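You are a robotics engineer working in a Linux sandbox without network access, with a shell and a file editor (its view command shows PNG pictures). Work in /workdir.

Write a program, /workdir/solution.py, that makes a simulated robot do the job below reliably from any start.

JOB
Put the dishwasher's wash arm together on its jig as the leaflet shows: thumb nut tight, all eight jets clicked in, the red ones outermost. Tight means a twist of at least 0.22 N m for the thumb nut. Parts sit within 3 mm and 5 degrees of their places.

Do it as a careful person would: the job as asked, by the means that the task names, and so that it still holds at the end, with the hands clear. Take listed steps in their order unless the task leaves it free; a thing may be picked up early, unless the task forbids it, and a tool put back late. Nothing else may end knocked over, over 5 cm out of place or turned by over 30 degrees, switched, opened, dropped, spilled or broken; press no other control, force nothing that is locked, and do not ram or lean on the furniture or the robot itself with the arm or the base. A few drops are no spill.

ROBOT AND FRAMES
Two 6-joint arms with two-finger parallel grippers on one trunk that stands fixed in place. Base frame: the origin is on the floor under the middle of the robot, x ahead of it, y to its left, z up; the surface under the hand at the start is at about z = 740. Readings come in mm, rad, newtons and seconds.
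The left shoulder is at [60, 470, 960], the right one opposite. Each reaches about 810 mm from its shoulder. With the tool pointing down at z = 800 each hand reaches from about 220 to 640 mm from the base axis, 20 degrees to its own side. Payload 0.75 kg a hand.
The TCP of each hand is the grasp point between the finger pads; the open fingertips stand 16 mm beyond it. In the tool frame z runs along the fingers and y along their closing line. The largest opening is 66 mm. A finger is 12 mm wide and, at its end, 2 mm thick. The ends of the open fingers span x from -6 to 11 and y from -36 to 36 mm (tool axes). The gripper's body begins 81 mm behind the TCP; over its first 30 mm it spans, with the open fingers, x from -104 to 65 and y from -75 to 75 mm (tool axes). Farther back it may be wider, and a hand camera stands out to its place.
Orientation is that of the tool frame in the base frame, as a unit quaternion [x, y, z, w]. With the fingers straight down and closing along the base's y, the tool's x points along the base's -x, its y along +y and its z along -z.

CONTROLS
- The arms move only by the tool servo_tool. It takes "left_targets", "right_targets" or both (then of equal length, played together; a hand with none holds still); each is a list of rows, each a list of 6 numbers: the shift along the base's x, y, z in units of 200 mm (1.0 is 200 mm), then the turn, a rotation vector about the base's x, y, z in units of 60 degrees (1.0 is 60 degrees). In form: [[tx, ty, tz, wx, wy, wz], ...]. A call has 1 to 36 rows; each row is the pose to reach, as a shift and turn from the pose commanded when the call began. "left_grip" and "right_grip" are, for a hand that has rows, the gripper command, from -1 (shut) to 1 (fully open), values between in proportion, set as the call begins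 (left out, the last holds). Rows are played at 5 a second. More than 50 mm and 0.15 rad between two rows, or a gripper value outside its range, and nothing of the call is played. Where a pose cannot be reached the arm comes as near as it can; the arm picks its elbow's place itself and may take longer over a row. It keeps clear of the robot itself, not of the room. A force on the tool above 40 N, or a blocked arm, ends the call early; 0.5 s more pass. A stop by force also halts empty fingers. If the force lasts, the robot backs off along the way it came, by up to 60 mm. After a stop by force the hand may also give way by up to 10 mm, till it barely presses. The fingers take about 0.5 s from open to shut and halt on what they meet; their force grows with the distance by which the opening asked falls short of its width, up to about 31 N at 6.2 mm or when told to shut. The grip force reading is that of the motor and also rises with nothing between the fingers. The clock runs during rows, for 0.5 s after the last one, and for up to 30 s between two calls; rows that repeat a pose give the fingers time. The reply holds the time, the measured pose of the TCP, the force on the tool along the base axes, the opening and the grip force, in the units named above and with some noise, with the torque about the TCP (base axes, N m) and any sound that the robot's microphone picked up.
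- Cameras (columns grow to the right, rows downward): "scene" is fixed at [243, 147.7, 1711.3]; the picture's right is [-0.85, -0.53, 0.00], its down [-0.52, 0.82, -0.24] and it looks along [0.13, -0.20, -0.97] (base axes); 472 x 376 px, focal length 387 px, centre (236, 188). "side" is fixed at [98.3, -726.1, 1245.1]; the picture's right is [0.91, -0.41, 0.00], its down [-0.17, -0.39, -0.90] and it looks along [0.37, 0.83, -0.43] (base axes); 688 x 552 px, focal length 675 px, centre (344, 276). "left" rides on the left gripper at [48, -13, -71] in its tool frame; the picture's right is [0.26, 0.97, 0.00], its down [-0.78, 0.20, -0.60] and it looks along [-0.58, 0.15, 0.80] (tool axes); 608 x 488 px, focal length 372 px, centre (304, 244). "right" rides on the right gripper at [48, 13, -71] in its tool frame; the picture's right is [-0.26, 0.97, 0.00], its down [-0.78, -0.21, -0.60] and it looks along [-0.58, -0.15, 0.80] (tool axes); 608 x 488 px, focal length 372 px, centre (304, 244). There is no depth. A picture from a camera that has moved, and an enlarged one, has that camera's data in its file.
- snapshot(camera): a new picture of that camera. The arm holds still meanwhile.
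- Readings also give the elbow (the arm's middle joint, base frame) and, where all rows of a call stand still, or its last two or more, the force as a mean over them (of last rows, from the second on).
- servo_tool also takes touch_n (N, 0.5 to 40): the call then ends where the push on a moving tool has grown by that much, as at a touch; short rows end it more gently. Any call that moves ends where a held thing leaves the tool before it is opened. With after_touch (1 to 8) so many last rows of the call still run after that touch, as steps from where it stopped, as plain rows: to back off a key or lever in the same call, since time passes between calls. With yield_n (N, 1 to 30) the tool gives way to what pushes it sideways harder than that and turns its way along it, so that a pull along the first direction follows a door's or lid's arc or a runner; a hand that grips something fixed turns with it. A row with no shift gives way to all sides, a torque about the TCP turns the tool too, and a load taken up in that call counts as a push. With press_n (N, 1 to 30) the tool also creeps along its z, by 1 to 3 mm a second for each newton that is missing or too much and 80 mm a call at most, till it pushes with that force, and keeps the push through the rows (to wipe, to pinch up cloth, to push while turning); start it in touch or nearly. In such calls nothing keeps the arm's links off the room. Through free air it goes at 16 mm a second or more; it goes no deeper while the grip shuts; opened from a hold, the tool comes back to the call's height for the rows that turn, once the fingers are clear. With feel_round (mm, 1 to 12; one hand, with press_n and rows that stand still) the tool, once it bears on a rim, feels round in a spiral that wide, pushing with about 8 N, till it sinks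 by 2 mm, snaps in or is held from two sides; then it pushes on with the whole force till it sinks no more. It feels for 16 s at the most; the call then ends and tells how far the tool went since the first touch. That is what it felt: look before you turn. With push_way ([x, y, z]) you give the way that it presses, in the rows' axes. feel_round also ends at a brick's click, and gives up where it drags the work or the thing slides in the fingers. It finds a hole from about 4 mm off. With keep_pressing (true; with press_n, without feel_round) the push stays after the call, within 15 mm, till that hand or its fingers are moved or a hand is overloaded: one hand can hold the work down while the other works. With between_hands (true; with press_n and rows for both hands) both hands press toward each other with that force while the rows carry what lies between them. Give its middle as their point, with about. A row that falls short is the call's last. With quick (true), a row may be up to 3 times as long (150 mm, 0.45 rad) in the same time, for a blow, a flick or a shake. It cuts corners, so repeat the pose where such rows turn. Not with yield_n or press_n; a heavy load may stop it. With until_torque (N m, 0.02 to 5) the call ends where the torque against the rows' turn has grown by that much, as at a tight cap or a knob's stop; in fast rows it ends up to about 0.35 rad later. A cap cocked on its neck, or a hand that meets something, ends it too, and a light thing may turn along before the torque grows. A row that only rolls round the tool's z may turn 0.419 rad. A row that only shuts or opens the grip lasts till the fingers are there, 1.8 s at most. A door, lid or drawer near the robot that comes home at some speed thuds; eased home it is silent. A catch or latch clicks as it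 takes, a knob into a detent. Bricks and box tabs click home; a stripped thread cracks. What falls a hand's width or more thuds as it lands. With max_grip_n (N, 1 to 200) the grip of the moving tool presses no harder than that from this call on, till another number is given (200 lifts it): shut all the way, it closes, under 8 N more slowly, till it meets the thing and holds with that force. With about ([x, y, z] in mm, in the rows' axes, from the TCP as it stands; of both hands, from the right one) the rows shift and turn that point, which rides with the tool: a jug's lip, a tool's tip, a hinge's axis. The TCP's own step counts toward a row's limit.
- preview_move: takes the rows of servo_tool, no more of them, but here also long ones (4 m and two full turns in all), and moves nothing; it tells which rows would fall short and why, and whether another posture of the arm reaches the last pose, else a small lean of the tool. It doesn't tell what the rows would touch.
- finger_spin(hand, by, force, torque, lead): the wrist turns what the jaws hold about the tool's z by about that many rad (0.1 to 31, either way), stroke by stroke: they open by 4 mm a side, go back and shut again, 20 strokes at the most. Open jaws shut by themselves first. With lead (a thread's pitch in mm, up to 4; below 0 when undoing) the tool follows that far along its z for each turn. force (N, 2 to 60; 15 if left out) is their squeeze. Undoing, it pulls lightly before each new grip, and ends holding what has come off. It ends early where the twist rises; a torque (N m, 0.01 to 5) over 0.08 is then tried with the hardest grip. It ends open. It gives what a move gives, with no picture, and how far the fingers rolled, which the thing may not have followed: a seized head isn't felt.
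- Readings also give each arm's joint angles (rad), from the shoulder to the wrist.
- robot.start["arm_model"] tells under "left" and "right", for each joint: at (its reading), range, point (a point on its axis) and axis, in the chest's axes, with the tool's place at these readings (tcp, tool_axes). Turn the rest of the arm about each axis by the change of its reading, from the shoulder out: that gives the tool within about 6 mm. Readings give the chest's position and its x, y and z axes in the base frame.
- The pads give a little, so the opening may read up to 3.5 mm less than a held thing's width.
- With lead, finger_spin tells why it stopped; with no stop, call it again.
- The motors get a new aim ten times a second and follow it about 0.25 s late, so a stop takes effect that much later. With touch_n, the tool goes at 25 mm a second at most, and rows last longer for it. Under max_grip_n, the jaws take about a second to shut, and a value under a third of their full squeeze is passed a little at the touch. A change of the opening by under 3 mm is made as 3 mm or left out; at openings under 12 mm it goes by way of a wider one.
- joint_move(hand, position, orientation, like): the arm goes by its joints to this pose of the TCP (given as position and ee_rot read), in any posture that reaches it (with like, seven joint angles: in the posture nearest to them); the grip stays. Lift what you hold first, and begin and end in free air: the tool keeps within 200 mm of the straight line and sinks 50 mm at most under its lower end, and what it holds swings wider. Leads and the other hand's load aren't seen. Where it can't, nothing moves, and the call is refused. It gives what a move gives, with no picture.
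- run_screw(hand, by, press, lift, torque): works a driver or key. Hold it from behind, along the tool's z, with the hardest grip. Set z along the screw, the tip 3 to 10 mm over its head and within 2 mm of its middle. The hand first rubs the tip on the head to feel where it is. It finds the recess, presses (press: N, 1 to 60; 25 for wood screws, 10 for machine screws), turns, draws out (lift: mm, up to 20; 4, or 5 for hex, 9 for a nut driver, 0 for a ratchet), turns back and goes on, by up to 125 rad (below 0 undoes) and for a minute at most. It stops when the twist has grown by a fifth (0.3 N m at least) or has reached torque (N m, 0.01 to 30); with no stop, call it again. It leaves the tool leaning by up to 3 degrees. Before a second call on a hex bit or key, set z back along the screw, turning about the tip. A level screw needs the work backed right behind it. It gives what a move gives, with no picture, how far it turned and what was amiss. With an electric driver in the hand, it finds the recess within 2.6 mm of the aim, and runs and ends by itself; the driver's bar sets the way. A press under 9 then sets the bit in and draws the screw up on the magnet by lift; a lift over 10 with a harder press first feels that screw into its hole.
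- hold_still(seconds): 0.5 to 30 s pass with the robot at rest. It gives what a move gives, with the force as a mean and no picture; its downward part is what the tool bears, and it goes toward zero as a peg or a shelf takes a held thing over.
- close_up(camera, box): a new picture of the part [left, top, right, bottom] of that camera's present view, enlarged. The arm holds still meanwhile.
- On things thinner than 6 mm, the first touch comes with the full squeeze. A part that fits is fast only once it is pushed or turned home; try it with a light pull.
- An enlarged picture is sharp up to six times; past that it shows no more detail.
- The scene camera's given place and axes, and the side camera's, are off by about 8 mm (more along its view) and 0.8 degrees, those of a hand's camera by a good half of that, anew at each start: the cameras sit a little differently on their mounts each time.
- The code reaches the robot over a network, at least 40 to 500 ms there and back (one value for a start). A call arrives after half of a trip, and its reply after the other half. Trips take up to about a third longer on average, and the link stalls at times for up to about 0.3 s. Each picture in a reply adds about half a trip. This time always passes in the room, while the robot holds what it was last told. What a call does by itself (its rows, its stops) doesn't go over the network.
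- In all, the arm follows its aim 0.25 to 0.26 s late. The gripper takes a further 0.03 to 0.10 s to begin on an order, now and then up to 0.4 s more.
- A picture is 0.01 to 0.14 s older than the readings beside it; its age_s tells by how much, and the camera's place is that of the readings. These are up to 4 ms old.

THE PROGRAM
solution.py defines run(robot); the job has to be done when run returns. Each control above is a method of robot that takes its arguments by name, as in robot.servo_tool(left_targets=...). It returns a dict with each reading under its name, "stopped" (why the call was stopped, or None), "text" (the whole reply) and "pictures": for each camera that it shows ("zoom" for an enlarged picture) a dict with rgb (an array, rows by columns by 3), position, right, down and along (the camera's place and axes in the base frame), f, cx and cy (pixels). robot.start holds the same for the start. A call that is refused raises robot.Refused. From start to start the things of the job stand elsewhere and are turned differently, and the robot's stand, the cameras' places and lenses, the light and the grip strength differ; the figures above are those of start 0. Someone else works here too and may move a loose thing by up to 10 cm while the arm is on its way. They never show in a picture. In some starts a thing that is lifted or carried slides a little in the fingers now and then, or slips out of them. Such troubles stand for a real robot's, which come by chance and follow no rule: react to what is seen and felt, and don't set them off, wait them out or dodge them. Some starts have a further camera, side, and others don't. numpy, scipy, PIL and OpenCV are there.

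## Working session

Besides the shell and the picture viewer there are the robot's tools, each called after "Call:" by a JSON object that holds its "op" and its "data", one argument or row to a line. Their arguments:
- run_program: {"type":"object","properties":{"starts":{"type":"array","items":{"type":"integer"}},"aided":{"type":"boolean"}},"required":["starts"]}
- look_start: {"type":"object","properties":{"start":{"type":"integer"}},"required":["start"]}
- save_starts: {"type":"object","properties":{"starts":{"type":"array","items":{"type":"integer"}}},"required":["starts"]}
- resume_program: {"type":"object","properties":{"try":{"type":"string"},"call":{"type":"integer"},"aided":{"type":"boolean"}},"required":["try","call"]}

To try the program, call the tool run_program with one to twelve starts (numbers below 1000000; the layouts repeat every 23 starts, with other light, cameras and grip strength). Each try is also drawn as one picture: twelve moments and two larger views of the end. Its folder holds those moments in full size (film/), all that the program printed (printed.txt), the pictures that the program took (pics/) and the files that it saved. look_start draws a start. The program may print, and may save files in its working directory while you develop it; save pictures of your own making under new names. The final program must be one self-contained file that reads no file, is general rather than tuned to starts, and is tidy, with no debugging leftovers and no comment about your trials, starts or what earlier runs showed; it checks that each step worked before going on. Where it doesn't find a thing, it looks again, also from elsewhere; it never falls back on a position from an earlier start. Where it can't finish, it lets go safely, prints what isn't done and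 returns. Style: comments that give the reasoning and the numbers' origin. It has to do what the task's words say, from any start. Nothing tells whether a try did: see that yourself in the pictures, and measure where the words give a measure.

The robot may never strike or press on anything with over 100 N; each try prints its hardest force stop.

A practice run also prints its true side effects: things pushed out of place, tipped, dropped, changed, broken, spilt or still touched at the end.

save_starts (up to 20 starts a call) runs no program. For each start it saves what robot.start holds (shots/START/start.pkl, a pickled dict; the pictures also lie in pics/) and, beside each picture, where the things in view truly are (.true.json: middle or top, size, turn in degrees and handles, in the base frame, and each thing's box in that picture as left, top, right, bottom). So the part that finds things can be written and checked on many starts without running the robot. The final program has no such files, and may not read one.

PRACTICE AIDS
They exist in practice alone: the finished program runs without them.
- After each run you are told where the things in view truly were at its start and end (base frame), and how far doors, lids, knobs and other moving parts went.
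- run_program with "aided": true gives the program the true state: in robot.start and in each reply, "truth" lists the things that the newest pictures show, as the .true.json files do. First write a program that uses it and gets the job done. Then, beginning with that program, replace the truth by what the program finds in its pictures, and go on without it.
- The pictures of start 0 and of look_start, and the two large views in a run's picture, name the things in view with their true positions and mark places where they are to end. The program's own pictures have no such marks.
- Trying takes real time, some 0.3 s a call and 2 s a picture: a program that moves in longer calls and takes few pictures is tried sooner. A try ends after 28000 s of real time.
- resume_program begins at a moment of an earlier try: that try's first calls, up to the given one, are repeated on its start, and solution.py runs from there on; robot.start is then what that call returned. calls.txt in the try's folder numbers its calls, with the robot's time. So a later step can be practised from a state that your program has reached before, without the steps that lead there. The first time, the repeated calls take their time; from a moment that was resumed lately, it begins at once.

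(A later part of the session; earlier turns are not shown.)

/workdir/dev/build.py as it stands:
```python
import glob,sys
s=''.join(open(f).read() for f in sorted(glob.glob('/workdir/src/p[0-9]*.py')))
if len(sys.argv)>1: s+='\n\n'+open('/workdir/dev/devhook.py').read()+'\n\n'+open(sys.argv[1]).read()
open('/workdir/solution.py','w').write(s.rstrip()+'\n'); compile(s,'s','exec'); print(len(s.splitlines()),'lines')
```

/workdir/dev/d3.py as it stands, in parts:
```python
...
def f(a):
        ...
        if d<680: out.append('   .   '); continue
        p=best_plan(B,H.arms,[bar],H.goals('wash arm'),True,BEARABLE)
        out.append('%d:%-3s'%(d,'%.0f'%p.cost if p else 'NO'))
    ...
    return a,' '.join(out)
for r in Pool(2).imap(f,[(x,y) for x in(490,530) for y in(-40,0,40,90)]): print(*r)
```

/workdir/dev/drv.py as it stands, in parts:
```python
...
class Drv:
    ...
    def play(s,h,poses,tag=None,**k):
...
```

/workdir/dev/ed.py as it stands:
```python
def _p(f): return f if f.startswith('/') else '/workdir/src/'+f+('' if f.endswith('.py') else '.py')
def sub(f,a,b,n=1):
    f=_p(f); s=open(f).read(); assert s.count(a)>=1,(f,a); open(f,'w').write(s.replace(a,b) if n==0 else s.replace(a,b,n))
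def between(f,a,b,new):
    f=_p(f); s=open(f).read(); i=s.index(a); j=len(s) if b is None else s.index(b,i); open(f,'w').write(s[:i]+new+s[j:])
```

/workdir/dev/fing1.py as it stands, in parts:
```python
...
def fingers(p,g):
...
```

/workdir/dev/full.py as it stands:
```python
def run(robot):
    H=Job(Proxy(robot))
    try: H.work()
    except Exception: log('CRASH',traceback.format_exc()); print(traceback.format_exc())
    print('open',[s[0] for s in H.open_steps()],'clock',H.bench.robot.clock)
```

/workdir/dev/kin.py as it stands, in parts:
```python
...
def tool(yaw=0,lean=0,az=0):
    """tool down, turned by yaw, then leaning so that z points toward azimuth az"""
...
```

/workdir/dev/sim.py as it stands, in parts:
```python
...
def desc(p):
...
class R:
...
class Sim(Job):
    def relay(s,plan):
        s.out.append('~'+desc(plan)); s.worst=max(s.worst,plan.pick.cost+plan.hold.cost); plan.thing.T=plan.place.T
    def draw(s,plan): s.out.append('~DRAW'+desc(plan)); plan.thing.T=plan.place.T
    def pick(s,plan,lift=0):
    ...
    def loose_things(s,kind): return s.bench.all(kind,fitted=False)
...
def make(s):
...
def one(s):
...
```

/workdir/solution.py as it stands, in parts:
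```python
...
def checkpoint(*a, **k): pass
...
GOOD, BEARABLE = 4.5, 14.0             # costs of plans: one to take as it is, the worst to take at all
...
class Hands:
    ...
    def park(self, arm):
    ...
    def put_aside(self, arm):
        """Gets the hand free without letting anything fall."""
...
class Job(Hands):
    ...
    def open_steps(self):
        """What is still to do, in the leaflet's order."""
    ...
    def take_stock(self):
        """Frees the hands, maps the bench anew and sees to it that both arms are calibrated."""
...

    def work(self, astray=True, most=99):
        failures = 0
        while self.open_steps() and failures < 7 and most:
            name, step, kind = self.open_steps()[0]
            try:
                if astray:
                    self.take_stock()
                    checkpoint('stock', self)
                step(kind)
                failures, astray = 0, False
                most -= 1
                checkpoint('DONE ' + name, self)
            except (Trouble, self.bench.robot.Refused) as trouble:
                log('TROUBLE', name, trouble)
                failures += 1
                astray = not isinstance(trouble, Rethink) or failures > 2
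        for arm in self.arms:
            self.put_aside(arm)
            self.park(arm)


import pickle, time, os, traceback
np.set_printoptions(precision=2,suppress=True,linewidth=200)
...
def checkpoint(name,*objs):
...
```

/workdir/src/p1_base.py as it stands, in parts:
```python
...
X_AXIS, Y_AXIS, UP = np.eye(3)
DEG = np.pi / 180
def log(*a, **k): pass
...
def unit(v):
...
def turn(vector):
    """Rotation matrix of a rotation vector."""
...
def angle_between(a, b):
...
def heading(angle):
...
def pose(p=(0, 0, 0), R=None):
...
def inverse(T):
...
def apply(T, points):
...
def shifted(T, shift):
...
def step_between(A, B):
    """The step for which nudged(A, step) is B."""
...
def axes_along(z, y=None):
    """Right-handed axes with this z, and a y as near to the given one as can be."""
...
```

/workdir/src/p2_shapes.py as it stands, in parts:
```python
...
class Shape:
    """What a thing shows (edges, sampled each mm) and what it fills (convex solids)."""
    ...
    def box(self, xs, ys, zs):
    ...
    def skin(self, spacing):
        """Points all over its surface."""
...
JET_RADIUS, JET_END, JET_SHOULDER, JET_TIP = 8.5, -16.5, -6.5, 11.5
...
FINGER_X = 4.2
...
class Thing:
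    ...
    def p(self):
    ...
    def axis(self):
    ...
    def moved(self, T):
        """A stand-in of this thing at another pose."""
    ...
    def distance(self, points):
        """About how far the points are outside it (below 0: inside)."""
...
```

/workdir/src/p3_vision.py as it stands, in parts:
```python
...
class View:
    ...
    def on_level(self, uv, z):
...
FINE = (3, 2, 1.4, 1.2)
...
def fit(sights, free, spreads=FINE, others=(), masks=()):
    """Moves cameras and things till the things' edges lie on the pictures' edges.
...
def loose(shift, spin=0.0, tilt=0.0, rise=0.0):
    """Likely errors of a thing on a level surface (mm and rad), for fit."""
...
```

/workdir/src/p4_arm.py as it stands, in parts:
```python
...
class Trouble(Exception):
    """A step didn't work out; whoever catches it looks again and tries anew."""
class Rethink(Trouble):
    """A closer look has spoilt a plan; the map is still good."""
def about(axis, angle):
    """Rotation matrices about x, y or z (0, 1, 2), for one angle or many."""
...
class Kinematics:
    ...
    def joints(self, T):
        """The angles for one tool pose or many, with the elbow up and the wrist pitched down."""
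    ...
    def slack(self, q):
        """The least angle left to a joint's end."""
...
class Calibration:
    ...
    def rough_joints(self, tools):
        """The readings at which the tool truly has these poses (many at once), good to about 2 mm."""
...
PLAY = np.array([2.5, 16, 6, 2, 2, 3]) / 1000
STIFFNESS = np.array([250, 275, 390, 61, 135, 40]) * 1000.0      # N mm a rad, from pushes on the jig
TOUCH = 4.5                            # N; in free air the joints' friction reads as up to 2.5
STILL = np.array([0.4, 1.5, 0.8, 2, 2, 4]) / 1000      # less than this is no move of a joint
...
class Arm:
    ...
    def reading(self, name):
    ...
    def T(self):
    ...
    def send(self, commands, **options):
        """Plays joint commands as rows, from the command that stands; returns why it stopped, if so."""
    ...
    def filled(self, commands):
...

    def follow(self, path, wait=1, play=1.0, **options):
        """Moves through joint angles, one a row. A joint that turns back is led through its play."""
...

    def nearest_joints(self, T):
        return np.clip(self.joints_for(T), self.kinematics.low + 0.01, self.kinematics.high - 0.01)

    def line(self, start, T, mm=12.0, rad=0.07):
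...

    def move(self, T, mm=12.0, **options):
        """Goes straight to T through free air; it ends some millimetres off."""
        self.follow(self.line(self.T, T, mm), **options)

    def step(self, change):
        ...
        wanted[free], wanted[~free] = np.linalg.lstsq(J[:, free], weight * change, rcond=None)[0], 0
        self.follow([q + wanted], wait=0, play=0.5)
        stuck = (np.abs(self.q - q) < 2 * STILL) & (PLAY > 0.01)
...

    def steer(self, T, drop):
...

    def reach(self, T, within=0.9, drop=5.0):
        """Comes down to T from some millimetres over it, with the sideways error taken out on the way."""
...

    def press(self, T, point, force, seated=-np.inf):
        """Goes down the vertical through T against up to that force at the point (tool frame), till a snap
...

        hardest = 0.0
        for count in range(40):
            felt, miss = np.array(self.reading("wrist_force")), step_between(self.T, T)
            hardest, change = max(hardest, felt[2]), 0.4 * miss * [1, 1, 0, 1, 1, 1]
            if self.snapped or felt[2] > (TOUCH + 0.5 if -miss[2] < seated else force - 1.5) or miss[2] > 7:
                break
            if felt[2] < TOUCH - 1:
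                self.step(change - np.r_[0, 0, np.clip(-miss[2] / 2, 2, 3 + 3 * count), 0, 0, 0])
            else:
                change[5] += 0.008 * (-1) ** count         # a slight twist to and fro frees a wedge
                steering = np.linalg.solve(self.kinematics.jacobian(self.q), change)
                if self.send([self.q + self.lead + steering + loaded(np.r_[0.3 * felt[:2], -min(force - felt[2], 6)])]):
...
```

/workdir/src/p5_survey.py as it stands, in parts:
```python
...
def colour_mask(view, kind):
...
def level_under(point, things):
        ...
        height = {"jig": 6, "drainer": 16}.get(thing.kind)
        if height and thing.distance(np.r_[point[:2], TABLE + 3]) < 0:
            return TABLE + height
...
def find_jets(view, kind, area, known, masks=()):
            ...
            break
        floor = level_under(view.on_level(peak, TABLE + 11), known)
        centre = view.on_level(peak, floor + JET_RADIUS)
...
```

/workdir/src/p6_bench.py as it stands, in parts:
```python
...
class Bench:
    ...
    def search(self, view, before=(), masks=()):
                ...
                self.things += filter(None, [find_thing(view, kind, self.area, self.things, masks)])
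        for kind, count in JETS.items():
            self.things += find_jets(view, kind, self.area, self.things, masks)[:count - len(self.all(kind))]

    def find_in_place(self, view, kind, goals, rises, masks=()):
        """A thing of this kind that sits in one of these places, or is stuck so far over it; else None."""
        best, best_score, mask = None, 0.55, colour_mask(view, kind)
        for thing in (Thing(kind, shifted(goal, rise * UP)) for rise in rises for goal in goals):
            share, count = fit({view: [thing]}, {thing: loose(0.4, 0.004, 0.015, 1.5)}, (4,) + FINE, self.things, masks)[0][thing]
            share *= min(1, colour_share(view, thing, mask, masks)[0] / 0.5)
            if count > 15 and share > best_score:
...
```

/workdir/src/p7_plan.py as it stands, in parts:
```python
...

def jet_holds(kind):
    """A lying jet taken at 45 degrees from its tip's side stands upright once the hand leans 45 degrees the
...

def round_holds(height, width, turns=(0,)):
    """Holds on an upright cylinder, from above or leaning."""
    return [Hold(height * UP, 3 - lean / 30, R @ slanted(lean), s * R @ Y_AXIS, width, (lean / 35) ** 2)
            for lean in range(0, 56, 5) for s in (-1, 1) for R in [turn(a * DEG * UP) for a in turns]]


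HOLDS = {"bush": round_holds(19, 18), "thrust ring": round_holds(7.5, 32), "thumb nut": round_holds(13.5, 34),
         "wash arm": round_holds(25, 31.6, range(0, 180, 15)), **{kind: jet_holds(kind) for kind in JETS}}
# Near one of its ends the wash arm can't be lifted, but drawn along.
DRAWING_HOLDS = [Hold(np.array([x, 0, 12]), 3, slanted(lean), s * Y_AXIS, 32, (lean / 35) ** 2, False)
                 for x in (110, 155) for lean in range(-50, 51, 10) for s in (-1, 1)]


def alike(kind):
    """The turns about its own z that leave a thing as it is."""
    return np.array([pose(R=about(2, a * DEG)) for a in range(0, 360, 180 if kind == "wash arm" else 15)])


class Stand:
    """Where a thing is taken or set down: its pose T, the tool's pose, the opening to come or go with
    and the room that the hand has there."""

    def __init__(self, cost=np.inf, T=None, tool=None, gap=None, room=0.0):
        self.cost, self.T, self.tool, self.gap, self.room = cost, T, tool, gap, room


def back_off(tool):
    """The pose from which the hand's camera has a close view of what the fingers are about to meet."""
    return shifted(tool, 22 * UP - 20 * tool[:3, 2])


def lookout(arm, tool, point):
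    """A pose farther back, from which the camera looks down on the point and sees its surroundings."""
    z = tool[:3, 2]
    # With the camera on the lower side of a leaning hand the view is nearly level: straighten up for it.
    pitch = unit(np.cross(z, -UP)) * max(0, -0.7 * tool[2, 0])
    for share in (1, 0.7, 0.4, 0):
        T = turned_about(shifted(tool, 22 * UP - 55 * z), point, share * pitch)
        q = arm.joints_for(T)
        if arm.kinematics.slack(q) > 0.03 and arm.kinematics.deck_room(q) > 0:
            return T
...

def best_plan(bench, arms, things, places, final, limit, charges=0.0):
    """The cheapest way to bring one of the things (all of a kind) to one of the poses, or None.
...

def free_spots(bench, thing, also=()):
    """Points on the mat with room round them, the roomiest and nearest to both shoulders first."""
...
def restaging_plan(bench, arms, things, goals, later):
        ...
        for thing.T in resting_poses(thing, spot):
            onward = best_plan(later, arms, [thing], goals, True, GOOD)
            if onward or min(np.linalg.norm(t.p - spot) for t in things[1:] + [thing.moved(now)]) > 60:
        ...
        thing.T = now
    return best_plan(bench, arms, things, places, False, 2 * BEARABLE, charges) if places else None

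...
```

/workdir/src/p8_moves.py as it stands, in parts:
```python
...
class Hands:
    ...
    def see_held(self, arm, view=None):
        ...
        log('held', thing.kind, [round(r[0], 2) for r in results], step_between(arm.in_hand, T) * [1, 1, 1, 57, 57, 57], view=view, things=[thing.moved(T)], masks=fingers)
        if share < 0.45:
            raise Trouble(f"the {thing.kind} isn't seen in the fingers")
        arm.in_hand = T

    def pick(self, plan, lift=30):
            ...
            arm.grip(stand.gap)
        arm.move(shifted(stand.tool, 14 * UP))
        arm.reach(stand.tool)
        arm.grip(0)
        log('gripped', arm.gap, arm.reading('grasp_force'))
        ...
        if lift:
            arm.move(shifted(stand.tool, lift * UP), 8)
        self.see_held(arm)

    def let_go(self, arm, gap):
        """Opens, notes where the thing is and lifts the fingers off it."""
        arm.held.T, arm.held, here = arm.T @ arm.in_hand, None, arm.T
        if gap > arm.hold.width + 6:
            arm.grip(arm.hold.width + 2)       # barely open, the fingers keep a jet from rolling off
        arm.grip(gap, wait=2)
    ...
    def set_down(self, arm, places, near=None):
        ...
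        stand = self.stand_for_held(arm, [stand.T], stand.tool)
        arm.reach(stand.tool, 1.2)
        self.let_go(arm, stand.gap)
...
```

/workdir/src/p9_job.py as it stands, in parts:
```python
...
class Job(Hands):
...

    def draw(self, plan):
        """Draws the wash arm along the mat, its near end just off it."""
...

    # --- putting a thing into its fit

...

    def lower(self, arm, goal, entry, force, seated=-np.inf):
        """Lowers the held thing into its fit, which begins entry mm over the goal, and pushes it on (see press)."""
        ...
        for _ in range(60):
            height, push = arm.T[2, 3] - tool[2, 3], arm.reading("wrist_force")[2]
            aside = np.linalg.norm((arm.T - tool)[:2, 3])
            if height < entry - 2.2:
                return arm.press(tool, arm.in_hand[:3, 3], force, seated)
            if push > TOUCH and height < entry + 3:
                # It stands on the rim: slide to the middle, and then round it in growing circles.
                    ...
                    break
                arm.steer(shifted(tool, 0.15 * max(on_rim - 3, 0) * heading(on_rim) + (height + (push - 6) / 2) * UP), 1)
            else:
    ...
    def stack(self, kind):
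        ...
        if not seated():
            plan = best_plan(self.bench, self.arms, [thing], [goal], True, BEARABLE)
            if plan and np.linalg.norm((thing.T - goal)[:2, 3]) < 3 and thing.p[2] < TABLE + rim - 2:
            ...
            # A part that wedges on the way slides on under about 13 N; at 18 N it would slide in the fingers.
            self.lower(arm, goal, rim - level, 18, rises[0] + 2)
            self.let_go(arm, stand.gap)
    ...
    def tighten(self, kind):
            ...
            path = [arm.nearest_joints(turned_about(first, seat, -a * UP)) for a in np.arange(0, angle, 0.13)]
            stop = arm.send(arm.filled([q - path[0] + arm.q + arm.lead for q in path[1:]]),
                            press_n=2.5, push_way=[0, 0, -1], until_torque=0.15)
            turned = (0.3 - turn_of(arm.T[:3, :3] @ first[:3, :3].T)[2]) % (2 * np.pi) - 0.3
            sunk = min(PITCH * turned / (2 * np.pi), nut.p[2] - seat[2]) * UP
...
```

View /workdir/dev/m.png

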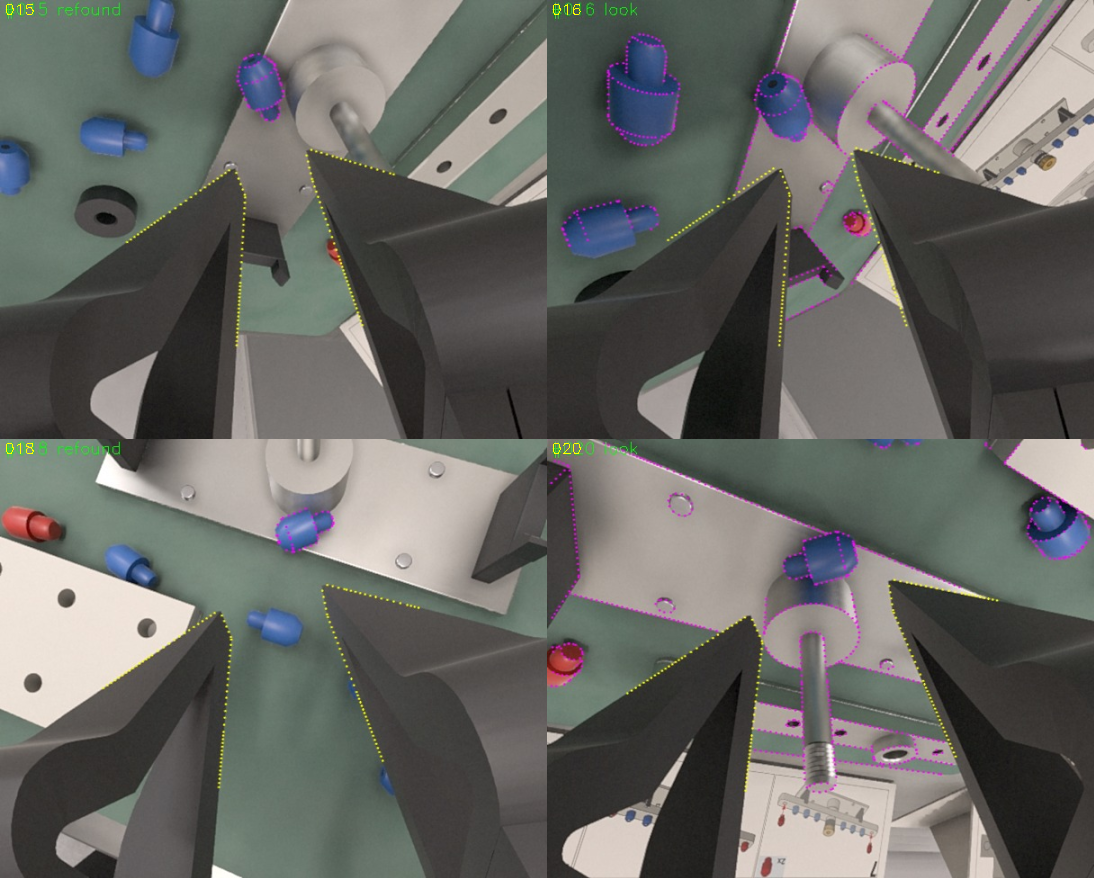

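```bash
cd /workdir; python - <<'E'
import sys; sys.path.insert(0,'dev')
from ed import *
# lead, follow
sub('p4_arm','''STIFFNESS = np''','''LEAD = np.array([12, 40, 25, 15, 25, 15]) / 1000       # in free air it never leads by more
STIFFNESS = np''')
between('p4_arm','    def follow(self, path','    def nearest_joints','''    def play(self, path, wait=1, share=1.0, **options):
        """Moves through joint angles, one a row; returns why it stopped, if so.

        A joint that turns back is led through this share of its play."""
        if len(path) > 1:
            # The command isn't reported, and pressing moves it; this keeps the reckoning from drifting.
            self.lead = np.clip(self.lead, -LEAD, LEAD)
        before, side, commands = self.q, self.side, []
        for q in path:
            side = np.where(np.abs(q - before) > STILL, np.sign(q - before), side)
            commands.append(q + self.lead + share * PLAY * (side - self.side))
            before = q
        stop = self.send(self.filled(commands + commands[-1:] * wait), **options)
        self.side = side
        return stop

    def follow(self, path, wait=1, share=1.0):
        stop = self.play(path, wait, share)
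        if stop:
            raise Trouble(f"the {self.hand} arm was {stop}")

''')
sub('p4_arm','''    def move(self, T, mm=12.0, **options):''','''    def move(self, T, mm=12.0):''')
sub('p4_arm','self.follow(self.line(self.T, T, mm), **options)','self.follow(self.line(self.T, T, mm))')
sub('p4_arm','self.follow([q + wanted], wait=0, play=0.5)','self.follow([q + wanted], wait=0, share=0.5)')
between('p4_arm','    def reach(self, T','    def press(self','''    def reach(self, T, within=0.9, room=4.0, early=2.5):
        """Comes down to T, the last 22 mm less than room off its line; a touch up to early mm over T ends it.

        Fingers that land on something higher up are lifted off it and come down anew."""
        touch, bumps = np.clip(self.reading("wrist_force")[2] + 4, TOUCH + 2, 10), 0
        for _ in range(24):
            miss = step_between(self.T, T)
            aside, height, felt = np.hypot(*miss[:2]), -miss[2], self.reading("wrist_force")[2] > touch
            if aside < 1.5 * within and abs(height) < within or felt and height < early and aside < 3:
                break
            log('   r', miss[:3], np.array(self.reading('wrist_force')), (self.lead * 1000).round(), self.side)
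            if felt:
                bumps += 1
                self.move(shifted(self.T, 10 * UP), 5)
                if bumps > 2:
                    raise Rethink(f"the {self.hand} hand lands on something")
            else:
                lined_up = aside < min(1.5 + height / 4, max(0.8 * room, 0.9) + max(height - 22, 0) / 3)
                self.steer(T, 5.0 if lined_up else 1.0)
        log('reach', _, step_between(self.T, T) * [1, 1, 1, 57, 57, 57])
        if np.linalg.norm((self.T - T)[:3, 3]) > 3 + max(within, early):
            raise Trouble(f"the {self.hand} hand doesn't get to its place")

''')
sub('p4_arm','def press(self, T, point, force, seated=-np.inf):','def press(self, T, point, force, seated=-np.inf, rock=0.0):')
sub('p4_arm','''                change[5] += 0.008 * (-1) ** count         # a slight twist to and fro frees a wedge
''','''                # A slight twist to and fro frees a wedge, and so does a tilt by rock (rad) that goes round.
                change[3:] += 0.008 * (-1) ** count * UP + rock * heading(2.1 * count)
''')
sub('p4_arm','''        hardest = 0.0
        for count in range(40):
            felt, miss = np.array(self.reading("wrist_force")), step_between(self.T, T)
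            hardest, change = max(hardest, felt[2]), 0.4 * miss * [1, 1, 0, 1, 1, 1]
            if self.snapped or felt[2] > (TOUCH + 0.5 if -miss[2] < seated else force - 1.5) or miss[2] > 7:
                break
''','''        hardest, heights = 0.0, [np.inf] * 3
        for count in range(40):
            felt, miss = np.array(self.reading("wrist_force")), step_between(self.T, T)
            hardest, change = max(hardest, felt[2]), 0.4 * miss * [1, 1, 0, 1, 1, 1]
            heights.append(-miss[2])
            spent = felt[2] > force - 1.5 and (not rock or heights[-4] - heights[-1] < 0.5)
            if self.snapped or spent or felt[2] > TOUCH + 0.5 and heights[-1] < seated or miss[2] > 7:
                break
''')
# pick
sub('p8_moves','''        arm.move(shifted(stand.tool, 14 * UP))
        arm.reach(stand.tool)
''','''        arm.move(shifted(stand.tool, (14 if stand.room > 4 else 28) * UP))
        self.bench.failures.append(stand.tool)
        arm.reach(stand.tool, room=stand.room)
''')
sub('p8_moves','''            arm.move(shifted(stand.tool, lift * UP), 8)
        self.see_held(arm)
''','''            arm.move(shifted(stand.tool, lift * UP), 8)
        self.see_held(arm)
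        self.bench.failures.pop()
''')
sub('p8_moves','''        if share < 0.45:
            raise Trouble(f"the {thing.kind} isn't seen in the fingers")
        arm.in_hand = T
''','''        if share > 0.45:
            arm.in_hand = T
        elif arm.hold.final:
            raise Trouble(f"the {thing.kind} isn't seen in the fingers")
''')
sub('p8_moves','''        if gap > arm.hold.width + 6:
            arm.grip(arm.hold.width + 2)       # barely open''','''        if gap > arm.gap + 7:
            arm.grip(arm.gap + 3.2)            # barely open''')
sub('p8_moves','arm.reach(stand.tool, 1.2)','arm.reach(stand.tool, 1.2, early=8)')
# survey
sub('p5_survey','''        if height and thing.distance(np.r_[point[:2], TABLE + 3]) < 0:''','''        if height and thing.distance(np.r_[point[:2], TABLE + 3]) < 2:''')
sub('p5_survey','view.on_level(peak, TABLE + 11), known','view.on_level(peak, TABLE + 13.5), known')
sub('p6_bench','''        for kind, count in JETS.items():
            self.things +=''','''        for kind, count in JETS.items():
            mask = colour_mask(view, kind)
            for old in [t for t in before if t.kind == kind and not t.fitted][:count - len(self.all(kind))]:
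                # A hand's camera may have seen it better than this one can: it stays as mapped if it is still there.
                trial = old.moved(old.T)
                if (fit({view: [trial]}, {trial: loose(0.7)}, FINE, self.things)[0][trial][0] > 0.65
                        and colour_share(view, trial, mask)[0] > 0.8 and all(t.distance(old.p) > 4 for t in self.all(*JETS))):
                    self.things.append(old)
            self.things +=''')
# nut stroke
sub('p9_job','''            stop = arm.send(arm.filled([q - path[0] + arm.q + arm.lead for q in path[1:]]),
                            press_n=2.5, push_way=[0, 0, -1], until_torque=0.15)
''','''            stop = arm.play([q - path[0] + arm.q for q in path[1:]], 0, 0.5,
                            press_n=2.5, push_way=[0, 0, -1], until_torque=0.15)
''')
sub('p9_job','def lower(self, arm, goal, entry, force, seated=-np.inf):','def lower(self, arm, goal, entry, *push):')
sub('p9_job','''            height, push = arm.T[2, 3] - tool[2, 3], arm.reading("wrist_force")[2]''','''            height, felt = arm.T[2, 3] - tool[2, 3], arm.reading("wrist_force")[2]''')
sub('p9_job','return arm.press(tool, arm.in_hand[:3, 3], force, seated)','return arm.press(tool, arm.in_hand[:3, 3], *push)')
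sub('p9_job','if push > TOUCH and height','if felt > TOUCH and height')
sub('p9_job','(height + (push - 6) / 2)','(height + (felt - 6) / 2)')
sub('p9_job','''            self.lower(arm, goal, rim - level, 18, rises[0] + 2)''','''            self.lower(arm, goal, rim - level, 18, rises[0] + 2, 0.012)''')
E
cat dev/sim.out
```

```text
(no output)
```

```bash
cd /workdir; sleep 575; cat dev/sim.out
```

```text
103 ok worst 6.1 t55 detours 6
104 FAIL no red jet can be taken as it lies [[128.0, -13.0, 712]] worst 3.4 t31 detours 5
109 ok worst 6.1 t41 detours 6
110 ok worst 14.0 t44 detours 8
113 ok worst 7.6 t63 detours 8
114 ok worst 7.1 t43 detours 7
120 ok worst 7.4 t41 detours 6
121 ok worst 7.0 t35 detours 6
123 ok worst 7.2 t48 detours 7
127 ok worst 7.2 t77 detours 8
```

```bash
cd /workdir; sleep 570; cat dev/sim.out
```

```text
103 ok worst 6.1 t55 detours 6
104 FAIL no red jet can be taken as it lies [[128.0, -13.0, 712]] worst 3.4 t31 detours 5
109 ok worst 6.1 t41 detours 6
110 ok worst 14.0 t44 detours 8
113 ok worst 7.6 t63 detours 8
114 ok worst 7.1 t43 detours 7
120 ok worst 7.4 t41 detours 6
121 ok worst 7.0 t35 detours 6
123 ok worst 7.2 t48 detours 7
127 ok worst 7.2 t77 detours 8
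131 FAIL no blue jet can be taken as it lies [[36.0, -28.0, 646]] worst 3.3 t50 detours 5
133 ok worst 6.9 t43 detours 8
134 FAIL no blue jet can be taken as it lies [[48.0, 18.0, 664]] worst 2.5 t25 detours 4
137 FAIL no blue jet can be taken as it lies [[33.0, 14.0, 675]] worst 3.5 t34 detours 4
138 ok worst 7.4 t64 detours 7
139 FAIL no red jet can be taken as it lies [[45.0, -19.0, 632]] worst 2.3 t44 detours 6
ok 35 of 40
```

```bash
cd /workdir; export OMP_NUM_THREADS=1 OPENBLAS_NUM_THREADS=1; cat > dev/diag.py <<'E'
import sys; sys.path.insert(0,'/workdir/dev')
from sim import *
def dense(a_):
    s,rel=a_
    H=make(s); B=H.bench; j=B.one('jig').p
    t=min(B.all(*JETS),key=lambda t:np.linalg.norm(t.p[:2]-j[:2]-rel))
    B.things=[x for x in B.things if x.kind in('jig','mat','drainer','wash arm')or x is t]
    g=np.random.default_rng(0); skin=apply(t.T,t.shape.skin(2)); res=[]
    for n in range(60000):
        yaw,tilt,lean=g.uniform(0,6.283),g.uniform(-20,20)*DEG,g.uniform(-54,54)*DEG
        y=heading(yaw)*np.cos(tilt)+UP*np.sin(tilt); R=axes_along(turn(lean*y)@unit(-UP+y*y[2]),y)
        along=g.choice([0,0,3,-3,-13]); c=t.p+along*t.axis
        L=(skin-c)@R; L=L[(abs(L[:,0])<7)&(L[:,2]<3)]
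        mid=(L[:,1].max()+L[:,1].min())/2; span=np.ptp(L[:,1])
        tool=pose(c+mid*y-R@[FINGER_X,0,13.5],R)
        for a in H.arms:
            sl=a.kinematics.slack(a.kinematics.joints(tool))
            if sl>.03:
                room=B.clearance(tool,span+5,[t],reach=t.p[0]+25)
                sk=(np.arctan2(y[1],y[0])-np.arctan2(t.axis[1],t.axis[0]))/DEG%180-90
                res.append((room,a.hand[0],'skew %d tilt %d lean %d cam %.1f along %d sl %.2f'%(sk,tilt/DEG,angle_between(R[:,2],-UP)/DEG,R[2,0],along,sl)))
        if len(res)>2500: break
    res.sort(reverse=True)
    return s,j[:2].round(),(t.p-j).round(),t.axis,res[:3]
for r in Pool(2).imap(dense,eval(sys.argv[1])):
    print(*r[:4])
    for x in r[4]: print('    %.1f'%x[0],*x[1:])
E
time python dev/diag.py '[(104,(128,-13)),(131,(36,-28)),(134,(48,18)),(137,(33,14)),(139,(45,-19))]'
```

```text
104 [512.  70.] [128. -13.   8.] [-0.16  0.99  0.  ]
    -0.8 l skew 59 tilt -6 lean 42 cam -0.7 along -13 sl 0.04
    -1.0 l skew 67 tilt -17 lean 38 cam -0.5 along 3 sl 0.05
    -1.0 l skew 67 tilt -15 lean 41 cam -0.6 along 3 sl 0.08
131 [491.  51.] [ 36. -28.  14.] [-0.19  0.98  0.  ]
    7.1 r skew -40 tilt -18 lean 35 cam 0.5 along -13 sl 0.07
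    6.5 r skew -37 tilt -10 lean 32 cam 0.5 along -3 sl 0.08
    6.3 r skew -49 tilt -13 lean 33 cam 0.5 along 0 sl 0.12
134 [527.  31.] [48. 18.  8.] [0.82 0.57 0.  ]
    2.6 l skew 87 tilt 11 lean 28 cam 0.4 along 3 sl 0.06
    1.4 l skew 88 tilt 10 lean 30 cam 0.5 along 0 sl 0.11
    1.2 l skew 89 tilt 9 lean 32 cam 0.5 along 0 sl 0.14
137 [514. -17.] [33. 14. 14.] [-0.54 -0.84  0.  ]
    4.9 l skew 41 tilt 5 lean 39 cam 0.6 along -13 sl 0.04
    3.7 l skew 41 tilt 5 lean 40 cam 0.6 along -13 sl 0.05
    1.8 l skew 36 tilt -6 lean 29 cam 0.5 along -13 sl 0.07
139 [466.  46.] [ 45. -19.   8.] [-0.82  0.57  0.  ]
    6.1 l skew 9 tilt 9 lean 14 cam 0.2 along -13 sl 0.07
    5.5 l skew 7 tilt 14 lean 18 cam 0.2 along -13 sl 0.09
    4.1 l skew 0 tilt 4 lean 12 cam 0.2 along -13 sl 0.04
real	0m20.402s
user	0m37.532s
sys	0m0.257s
```

```bash
cd /workdir; export OMP_NUM_THREADS=1 OPENBLAS_NUM_THREADS=1; cat > dev/d2.py <<'E'
import sys; sys.path.insert(0,'/workdir/dev')
from sim import *
for s,rel in [(131,(36,-28)),(134,(48,18)),(137,(33,14)),(139,(45,-19))]:
    H=make(s); B=H.bench; j=B.one('jig').p
    t=min(B.all(*JETS),key=lambda t:np.linalg.norm(t.p[:2]-j[:2]-rel))
    print(s,[(o.kind,round(float(o.distance(t.p)))) for o in B.things if o is not t and o.kind!='mat' and o.distance(t.p)<50])
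    for k in range(2):
        p=best_plan(B,H.arms,[t],[],False,99); print('   ',p and (round(p.cost,1),round(p.hold.cost,1),round(p.pick.room,1),round(p.hold.span,1)))
        B.things=[x for x in B.things if x.kind in('jig','mat','drainer','wash arm')or x is t]
E
python dev/d2.py
```

```text
131 [('jig', 8), ('wash arm', 49), ('blue jet', 42)]
    (np.float64(6.4), 4.0, np.float64(2.7), np.float64(14.0))
    (np.float64(6.0), 3.4, np.float64(3.0), np.float64(20.4))
134 [('jig', 13), ('wash arm', 32)]
    None
    None
137 [('jig', 8), ('wash arm', 48)]
    None
    None
139 [('jig', 11), ('wash arm', 34), ('blue jet', 43)]
    None
    None
```

```bash
cd /workdir; export OMP_NUM_THREADS=1 OPENBLAS_NUM_THREADS=1; python - <<'E'
import sys; sys.path.insert(0,'dev')
from ed import *
between('p7_plan','def jet_holds(kind):','def alike(kind)','''def round_holds(height, width, turns=(0,)):
    """Holds on an upright cylinder, from above or leaning."""
    return [Hold(height * UP, 3 - lean / 30, R @ slanted(lean), s * R @ Y_AXIS, width, (lean / 35) ** 2)
            for lean in range(0, 56, 5) for s in (-1, 1) for R in [turn(a * DEG * UP) for a in turns]]


# A lying jet taken at 45 degrees from its tip's side stands upright once the hand leans 45 degrees the other
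# way. The other holds only serve to lay it out for that: round the head, or end to end.
JET_HOLDS = ([Hold(2 * UP, 2.5, slanted(45), -Y_AXIS, 2 * JET_RADIUS, 0.0)]
             + [Hold(0 * UP, 3, slanted(90 + lean), s * Y_AXIS, 2 * JET_RADIUS, abs(lean) / 90, False)
                for lean in range(-45, 46, 15) for s in (-1, 1)]
             + [Hold(-2.5 * UP, 3, X_AXIS, s * UP, JET_TIP - JET_END, 2.0, False) for s in (-1, 1)])
HOLDS = {"bush": round_holds(19, 18), "thrust ring": round_holds(7.5, 32), "thumb nut": round_holds(13.5, 34),
         "wash arm": round_holds(25, 31.6, range(0, 180, 15)), "blue jet": JET_HOLDS, "red jet": JET_HOLDS}


def odd_holds(bench, arms, jet):
    """The best of many random pinches, askew or on the stem, for a jet in a corner or at the end of the reach.

    Leaning by 53 degrees, the hand's camera just clears the bench."""
    random, skin, rated = np.random.default_rng(len(bench.failures)), jet.shape.skin(2), []
    for _ in range(40000):
        yaw, tilt, lean = random.uniform(-1, 1, 3) * [180, 20, 53] * DEG
        R = about(2, yaw) @ about(0, tilt) @ about(1, lean) @ np.diag([-1, 1, -1])
        point = random.choice([0, 0, 3, -3, JET_END + 3.5]) * UP
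        tool = pose(apply(jet.T, point) - R @ [FINGER_X, 0, 13], R)
        slack, arm = max(((a.kinematics.slack(a.calibration.rough_joints(tool)), a) for a in arms), key=lambda s: s[0])
        if slack < 0.03:
            continue
        _, y, z = axes = R.T @ jet.T[:3, :3]
        across = np.array([p[1] for p in (skin - point) @ axes.T if abs(p[0]) < 7 and p[2] < 3])
        # Askew between the fingers it may turn or slip out; even then it has come out of its corner.
        hold = Hold(point + y * (across.max() + across.min()) / 2, 3, z, y, 9, 2.2 + 4 * abs(y[2]) * np.hypot(*y[:2]),
                    False, np.ptp(across))
        room = bench.clearance(jet.T @ inverse(hold.in_hand), hold.span + 7, [jet], reach=jet.p[0] + 25, standin=jet)
        rated.append((hold.cost + 0.3 / (slack + 0.05) + 6 * R[2, 1] ** 2 + 3 / max(room, 1e-3) ** 1.5, hold))
        if len(rated) > 2500:
            break
    return [hold for _, hold in sorted(rated, key=lambda r: r[0])[:12]]


''')
between('p7_plan','def best_plan(','def free_spots','''def best_plan(bench, arms, things, holds, places, limit, charges=0.0):
    """The cheapest way to bring one of the things to one of the poses, or None; with no poses, to take one."""
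    best = None
    for hold, arm in itertools.product(sorted(holds, key=lambda h: h.cost), arms):
        room = (best.cost if best else limit) - hold.cost
        if room < np.min(charges) + 0.2:
            break
        pick, thing = min(((best_stand(bench, arm, hold, t, [t.T], room - np.min(charges)), t) for t in things),
                          key=lambda option: option[0].cost)
        if pick.T is not None:
            place = best_stand(bench, arm, hold, thing, places, room - pick.cost, charges=charges) if places else Stand(0)
            if pick.cost + place.cost < room:
                best = Plan(arm, thing, hold, pick, place)
    return best


def fitting_plan(bench, arms, things, goals, limit):
    return best_plan(bench, arms, things, [h for h in HOLDS[things[0].kind] if h.final], goals, limit)


''')
sub('p7_plan','onward = best_plan(later, arms, [thing], goals, True, GOOD)','onward = fitting_plan(later, arms, [thing], goals, GOOD)')
between('p7_plan','    return best_plan(bench, arms, things, places, False',None,'''    if not places:
        return None
    best = best_plan(bench, arms, things, HOLDS[thing.kind], places, 2 * BEARABLE, charges)
    for jet in things if thing.kind in JETS else ():
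        if not best or best.hold.cost + best.pick.cost > GOOD + 0.5:
            holds = odd_holds(bench, arms, jet)
            best = best_plan(bench, arms, [jet], holds, places, best.cost if best else 3 * BEARABLE, charges) or best
    return best


def pushing_plan(bench, arms, bar, goals):
    """A plan to push the wash arm along by one end, to where its boss can be taken. Its pick and place
    are where the fingers begin and end."""
    best, now, others = None, bar.T, [t for t in bench.things if t is not bar and t.kind != "mat"]
    tips = Thing("fingertips", pose(), Shape().box((0, 0.1), (0, 0.1), (0, 0.1)))
    for way in (-1, 1):
        for length in (45, 70, 100):
            bar.T = now @ pose(way * length * X_AXIS)
            if min(t.distance(apply(bar.T, bar.shape.skin(8))).min() for t in others) < 4:
                break
            onward, back = fitting_plan(bench, arms, [bar], goals, BEARABLE), (now - bar.T)[:3, 3]
            tips.T = bar.T @ pose(way * (bar.shape.low[0] - 14) * X_AXIS)
            plan = onward and best_plan(bench, arms, [tips], round_holds(9, 0), [], BEARABLE)
            if plan and all(bench.clearance(shifted(plan.pick.tool, share * back), 0, [bar], reach=bar.p[0] + 25) > 2
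                            for share in np.linspace(0, 1, 8)):
                plan.pick, plan.place = Stand(tool=shifted(plan.pick.tool, back)), plan.pick
                plan.thing, plan.cost = bar, plan.cost / 2 + onward.cost
                best = plan if not best or plan.cost < best.cost else best
    bar.T = now
    return best
''')
between('p9_job','    def draw(self, plan):','    # --- putting a thing into its fit','''    def shove(self, plan):
        """Pushes a thing along the mat with the shut fingers."""
        arm, first = plan.arm, plan.pick.tool
        log('detour shove', plan.thing.p, first[:3, 3], plan.place.tool[:3, 3])
        arm.grip(40, wait=1)
        self.travel(arm, lookout(arm, first, first[:3, 3]))
        self.bench.look(arm)
        arm.grip(0, wait=1)
        arm.move(shifted(first, 25 * UP))
        arm.reach(first, 1.5)
        arm.move(plan.place.tool, 5)
        arm.move(shifted(arm.T, 30 * UP), 8)
        self.survey()

    def fetch(self, kind):
        """Takes a loose thing of this kind in a hold that suits its place; returns the plan."""
        bench, goals = self.bench, self.goals(kind)
        for detours_left in (2, 1, 0):
            things = self.loose_things(kind)
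            plan = fitting_plan(bench, self.arms, things, goals, BEARABLE)
            if not detours_left or plan and plan.cost < (2 if kind == "wash arm" else 1) * GOOD:
                break
            detour = (pushing_plan(bench, self.arms, things[0], goals) if kind == "wash arm"
                      else restaging_plan(bench, self.arms, things, goals, bench))
            if not detour or plan and plan.cost < detour.cost:
                break
            (self.shove if kind == "wash arm" else self.relay)(detour)
        if not plan:
            raise Trouble(f"no {kind} can be taken as it lies")
        log('plan', desc(plan))
        self.pick(plan)
        return plan

    def make_room(self, before):
        """Lays aside the parts that would be hard to take once the assembly has grown, the easiest first.

        The job can go on without it, so after five attempts it counts as done."""
        self.clearings[before] += 1
        bench, finished, next_up = self.bench, copy.copy(self.bench), copy.copy(self.bench)
        finished.things = ([t for t in bench.things if t.fitted or t.kind not in HOLDS]
                           + [Thing(kind, goal) for kind in HOLDS for goal in self.goals(kind)])
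        next_up.things = [t for t in bench.things if t.kind != "wash arm"] + [Thing("wash arm", self.goals("wash arm")[0])]

        def effort(thing, where):
            plan = best_plan(where, self.arms, [thing], HOLDS[thing.kind], [], BEARABLE)
            return plan.cost if plan else BEARABLE

        due = [t for t in bench.all(*JETS, "thrust ring", "thumb nut", fitted=False)
               if effort(t, finished) > np.clip(effort(t, bench) + 1, 2.8, GOOD)]
        for thing in sorted(due, key=lambda t: effort(t, bench)):
            detour = restaging_plan(bench, self.arms, [thing], self.goals(thing.kind), next_up)
            if detour:
                self.relay(detour)
        self.clearings[before] = 5

''')
sub('p9_job','best_plan(self.bench, self.arms, [thing], [goal], True, BEARABLE)','fitting_plan(self.bench, self.arms, [thing], [goal], BEARABLE)')
sub('/workdir/dev/sim.py',"def draw(s,plan): s.out.append('~DRAW'+desc(plan)); plan.thing.T=plan.place.T","def shove(s,plan): s.out.append('~SHOVE[[9:'); plan.thing.T=shifted(plan.thing.T,(plan.place.tool-plan.pick.tool)[:3,3]*.9)")
sub('/workdir/dev/d3.py',"p=best_plan(B,H.arms,[bar],H.goals('wash arm'),True,BEARABLE)","p=fitting_plan(B,H.arms,[bar],H.goals('wash arm'),BEARABLE) or pushing_plan(B,H.arms,bar,H.goals('wash arm'))")
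sub('/workdir/dev/d3.py',"for x in(490,530)","for x in(530,)")
E
python dev/d3.py; time python dev/sim.py '[104,131,134,137,139,1,4,5,9,110]' -v
```

```text
(530, -40)    .    681:5   702:5   724:11  708:6   684:5   |    .    697:5   718:7   739:6   724:6   700:5   | 695:5   714:6   734:7   755:7   740:8   716:6   |
(530, 0) 684:5   705:6   727:5   705:6   684:5      .    | 700:5   721:8   742:6   721:8   700:5      .    | 716:6   737:8   758:8   737:8   716:6   695:5   |
(530, 40) 708:6   724:11  702:5   681:4      .       .    | 724:6   739:6   718:9   697:6      .       .    | 740:8   755:7   734:7   714:6   695:5      .    |
(530, 90) 714:9   693:5      .       .       .       .    | 730:6   709:7   689:5      .       .       .    | 746:7   725:10  705:6   687:5      .       .    |
104 ok worst 7.6 t56 detours 6 was[599, 45]l[4.7: h0.7 2.7 l30>1.3 l30] ~red[640, 57]l[11.4: h4.0 3.6 l42>3.8 l42]
131 ok worst 5.9 t56 detours 8 ~blu[527, 24]r[9.3: h3.8 2.1 l38>3.4 l38] was[595, 31]l[4.7: h1.0 2.3 l35>1.4 l35] ~red[540, 162]l[6.1: h0.0 2.5 l15>3.5 l0]
134 ok worst 7.3 t33 detours 6 ~blu[574, 49]l[11.6: h3.1 4.2 l31>4.3 l13] stroke 1.7
137 ok worst 7.0 t39 detours 5 ~blu[548, -3]l[12.6: h4.2 2.8 l39>5.6 l31] was[613, 58]l[4.8: h1.0 2.2 l35>1.5 l35] stroke 1.5 ~blu[665, -197]r[6.9: h2.0 1.5 l30>3.5 l15]
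139 ok worst 6.2 t44 detours 7 ~red[511, 28]l[9.3: h3.0 3.2 l15>3.1 l18]
1 ok worst 5.9 t52 detours 7 ~blu[635, 33]l[9.3: h3.0 2.9 l41>3.4 l15]
4 ok worst 5.2 t56 detours 6 ~blu[387, -83]r[7.9: h3.2 1.6 l11>3.2 l48] ~blu[347, 2]r[8.1: h3.1 2.1 l11>3.0 l11] ~red[349, 67]l[6.6: h2.0 1.3 l3>3.4 l15]
5 ok worst 7.0 t40 detours 6 ~red[711, 113]l[11.2: h2.7 4.3 l38>4.2 l43]
9 ok worst 3.9 t63 detours 8 ~red[497, 27]l[6.8: h2.3 1.5 l21>2.9 l24] was[577, 33]l[4.5: h1.3 2.1 l40>1.1 l40]
110 ok worst 6.5 t47 detours 8 ~blu[570, -21]r[9.6: h4.1 2.4 l37>3.1 l48] was[637, 83]l[5.2: h0.7 3.0 l30>1.4 l30]
ok 10 of 10
real	4m13.650s
user	8m7.770s
sys	0m0.174s
```

```bash
cd /workdir; python - <<'E'
import sys; sys.path.insert(0,'dev')
from ed import *
between('p9_job','    def work(self',None,'''    def work(self, astray=True, most=99):
        """Goes through the steps. After a mishap it takes stock and tries again, till that keeps failing."""
        failures = rethinks = 0
        while self.open_steps() and failures < 8 and most:
            name, step, kind = self.open_steps()[0]
            try:
                if astray:
                    self.take_stock()
                    checkpoint('stock', self)
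                step(kind)
                failures, rethinks, astray = 0, 0, False
                most -= 1
                checkpoint('DONE ' + name, self)
            except Exception as trouble:       # a refused call or a fit gone astray is one more mishap
                log('TROUBLE', name, trouble, '' if isinstance(trouble, Trouble) else 'CRASH ' + traceback.format_exc())
                rethinks += isinstance(trouble, Rethink)
                astray = not isinstance(trouble, Rethink) or rethinks % 3 == 0
                failures += astray
        for arm in self.arms:
            self.put_aside(arm)
            self.park(arm)
''')
E
python dev/build.py dev/full.py; python -m pyflakes solution.py 2>/dev/null | head
```

```text
2090 lines
```

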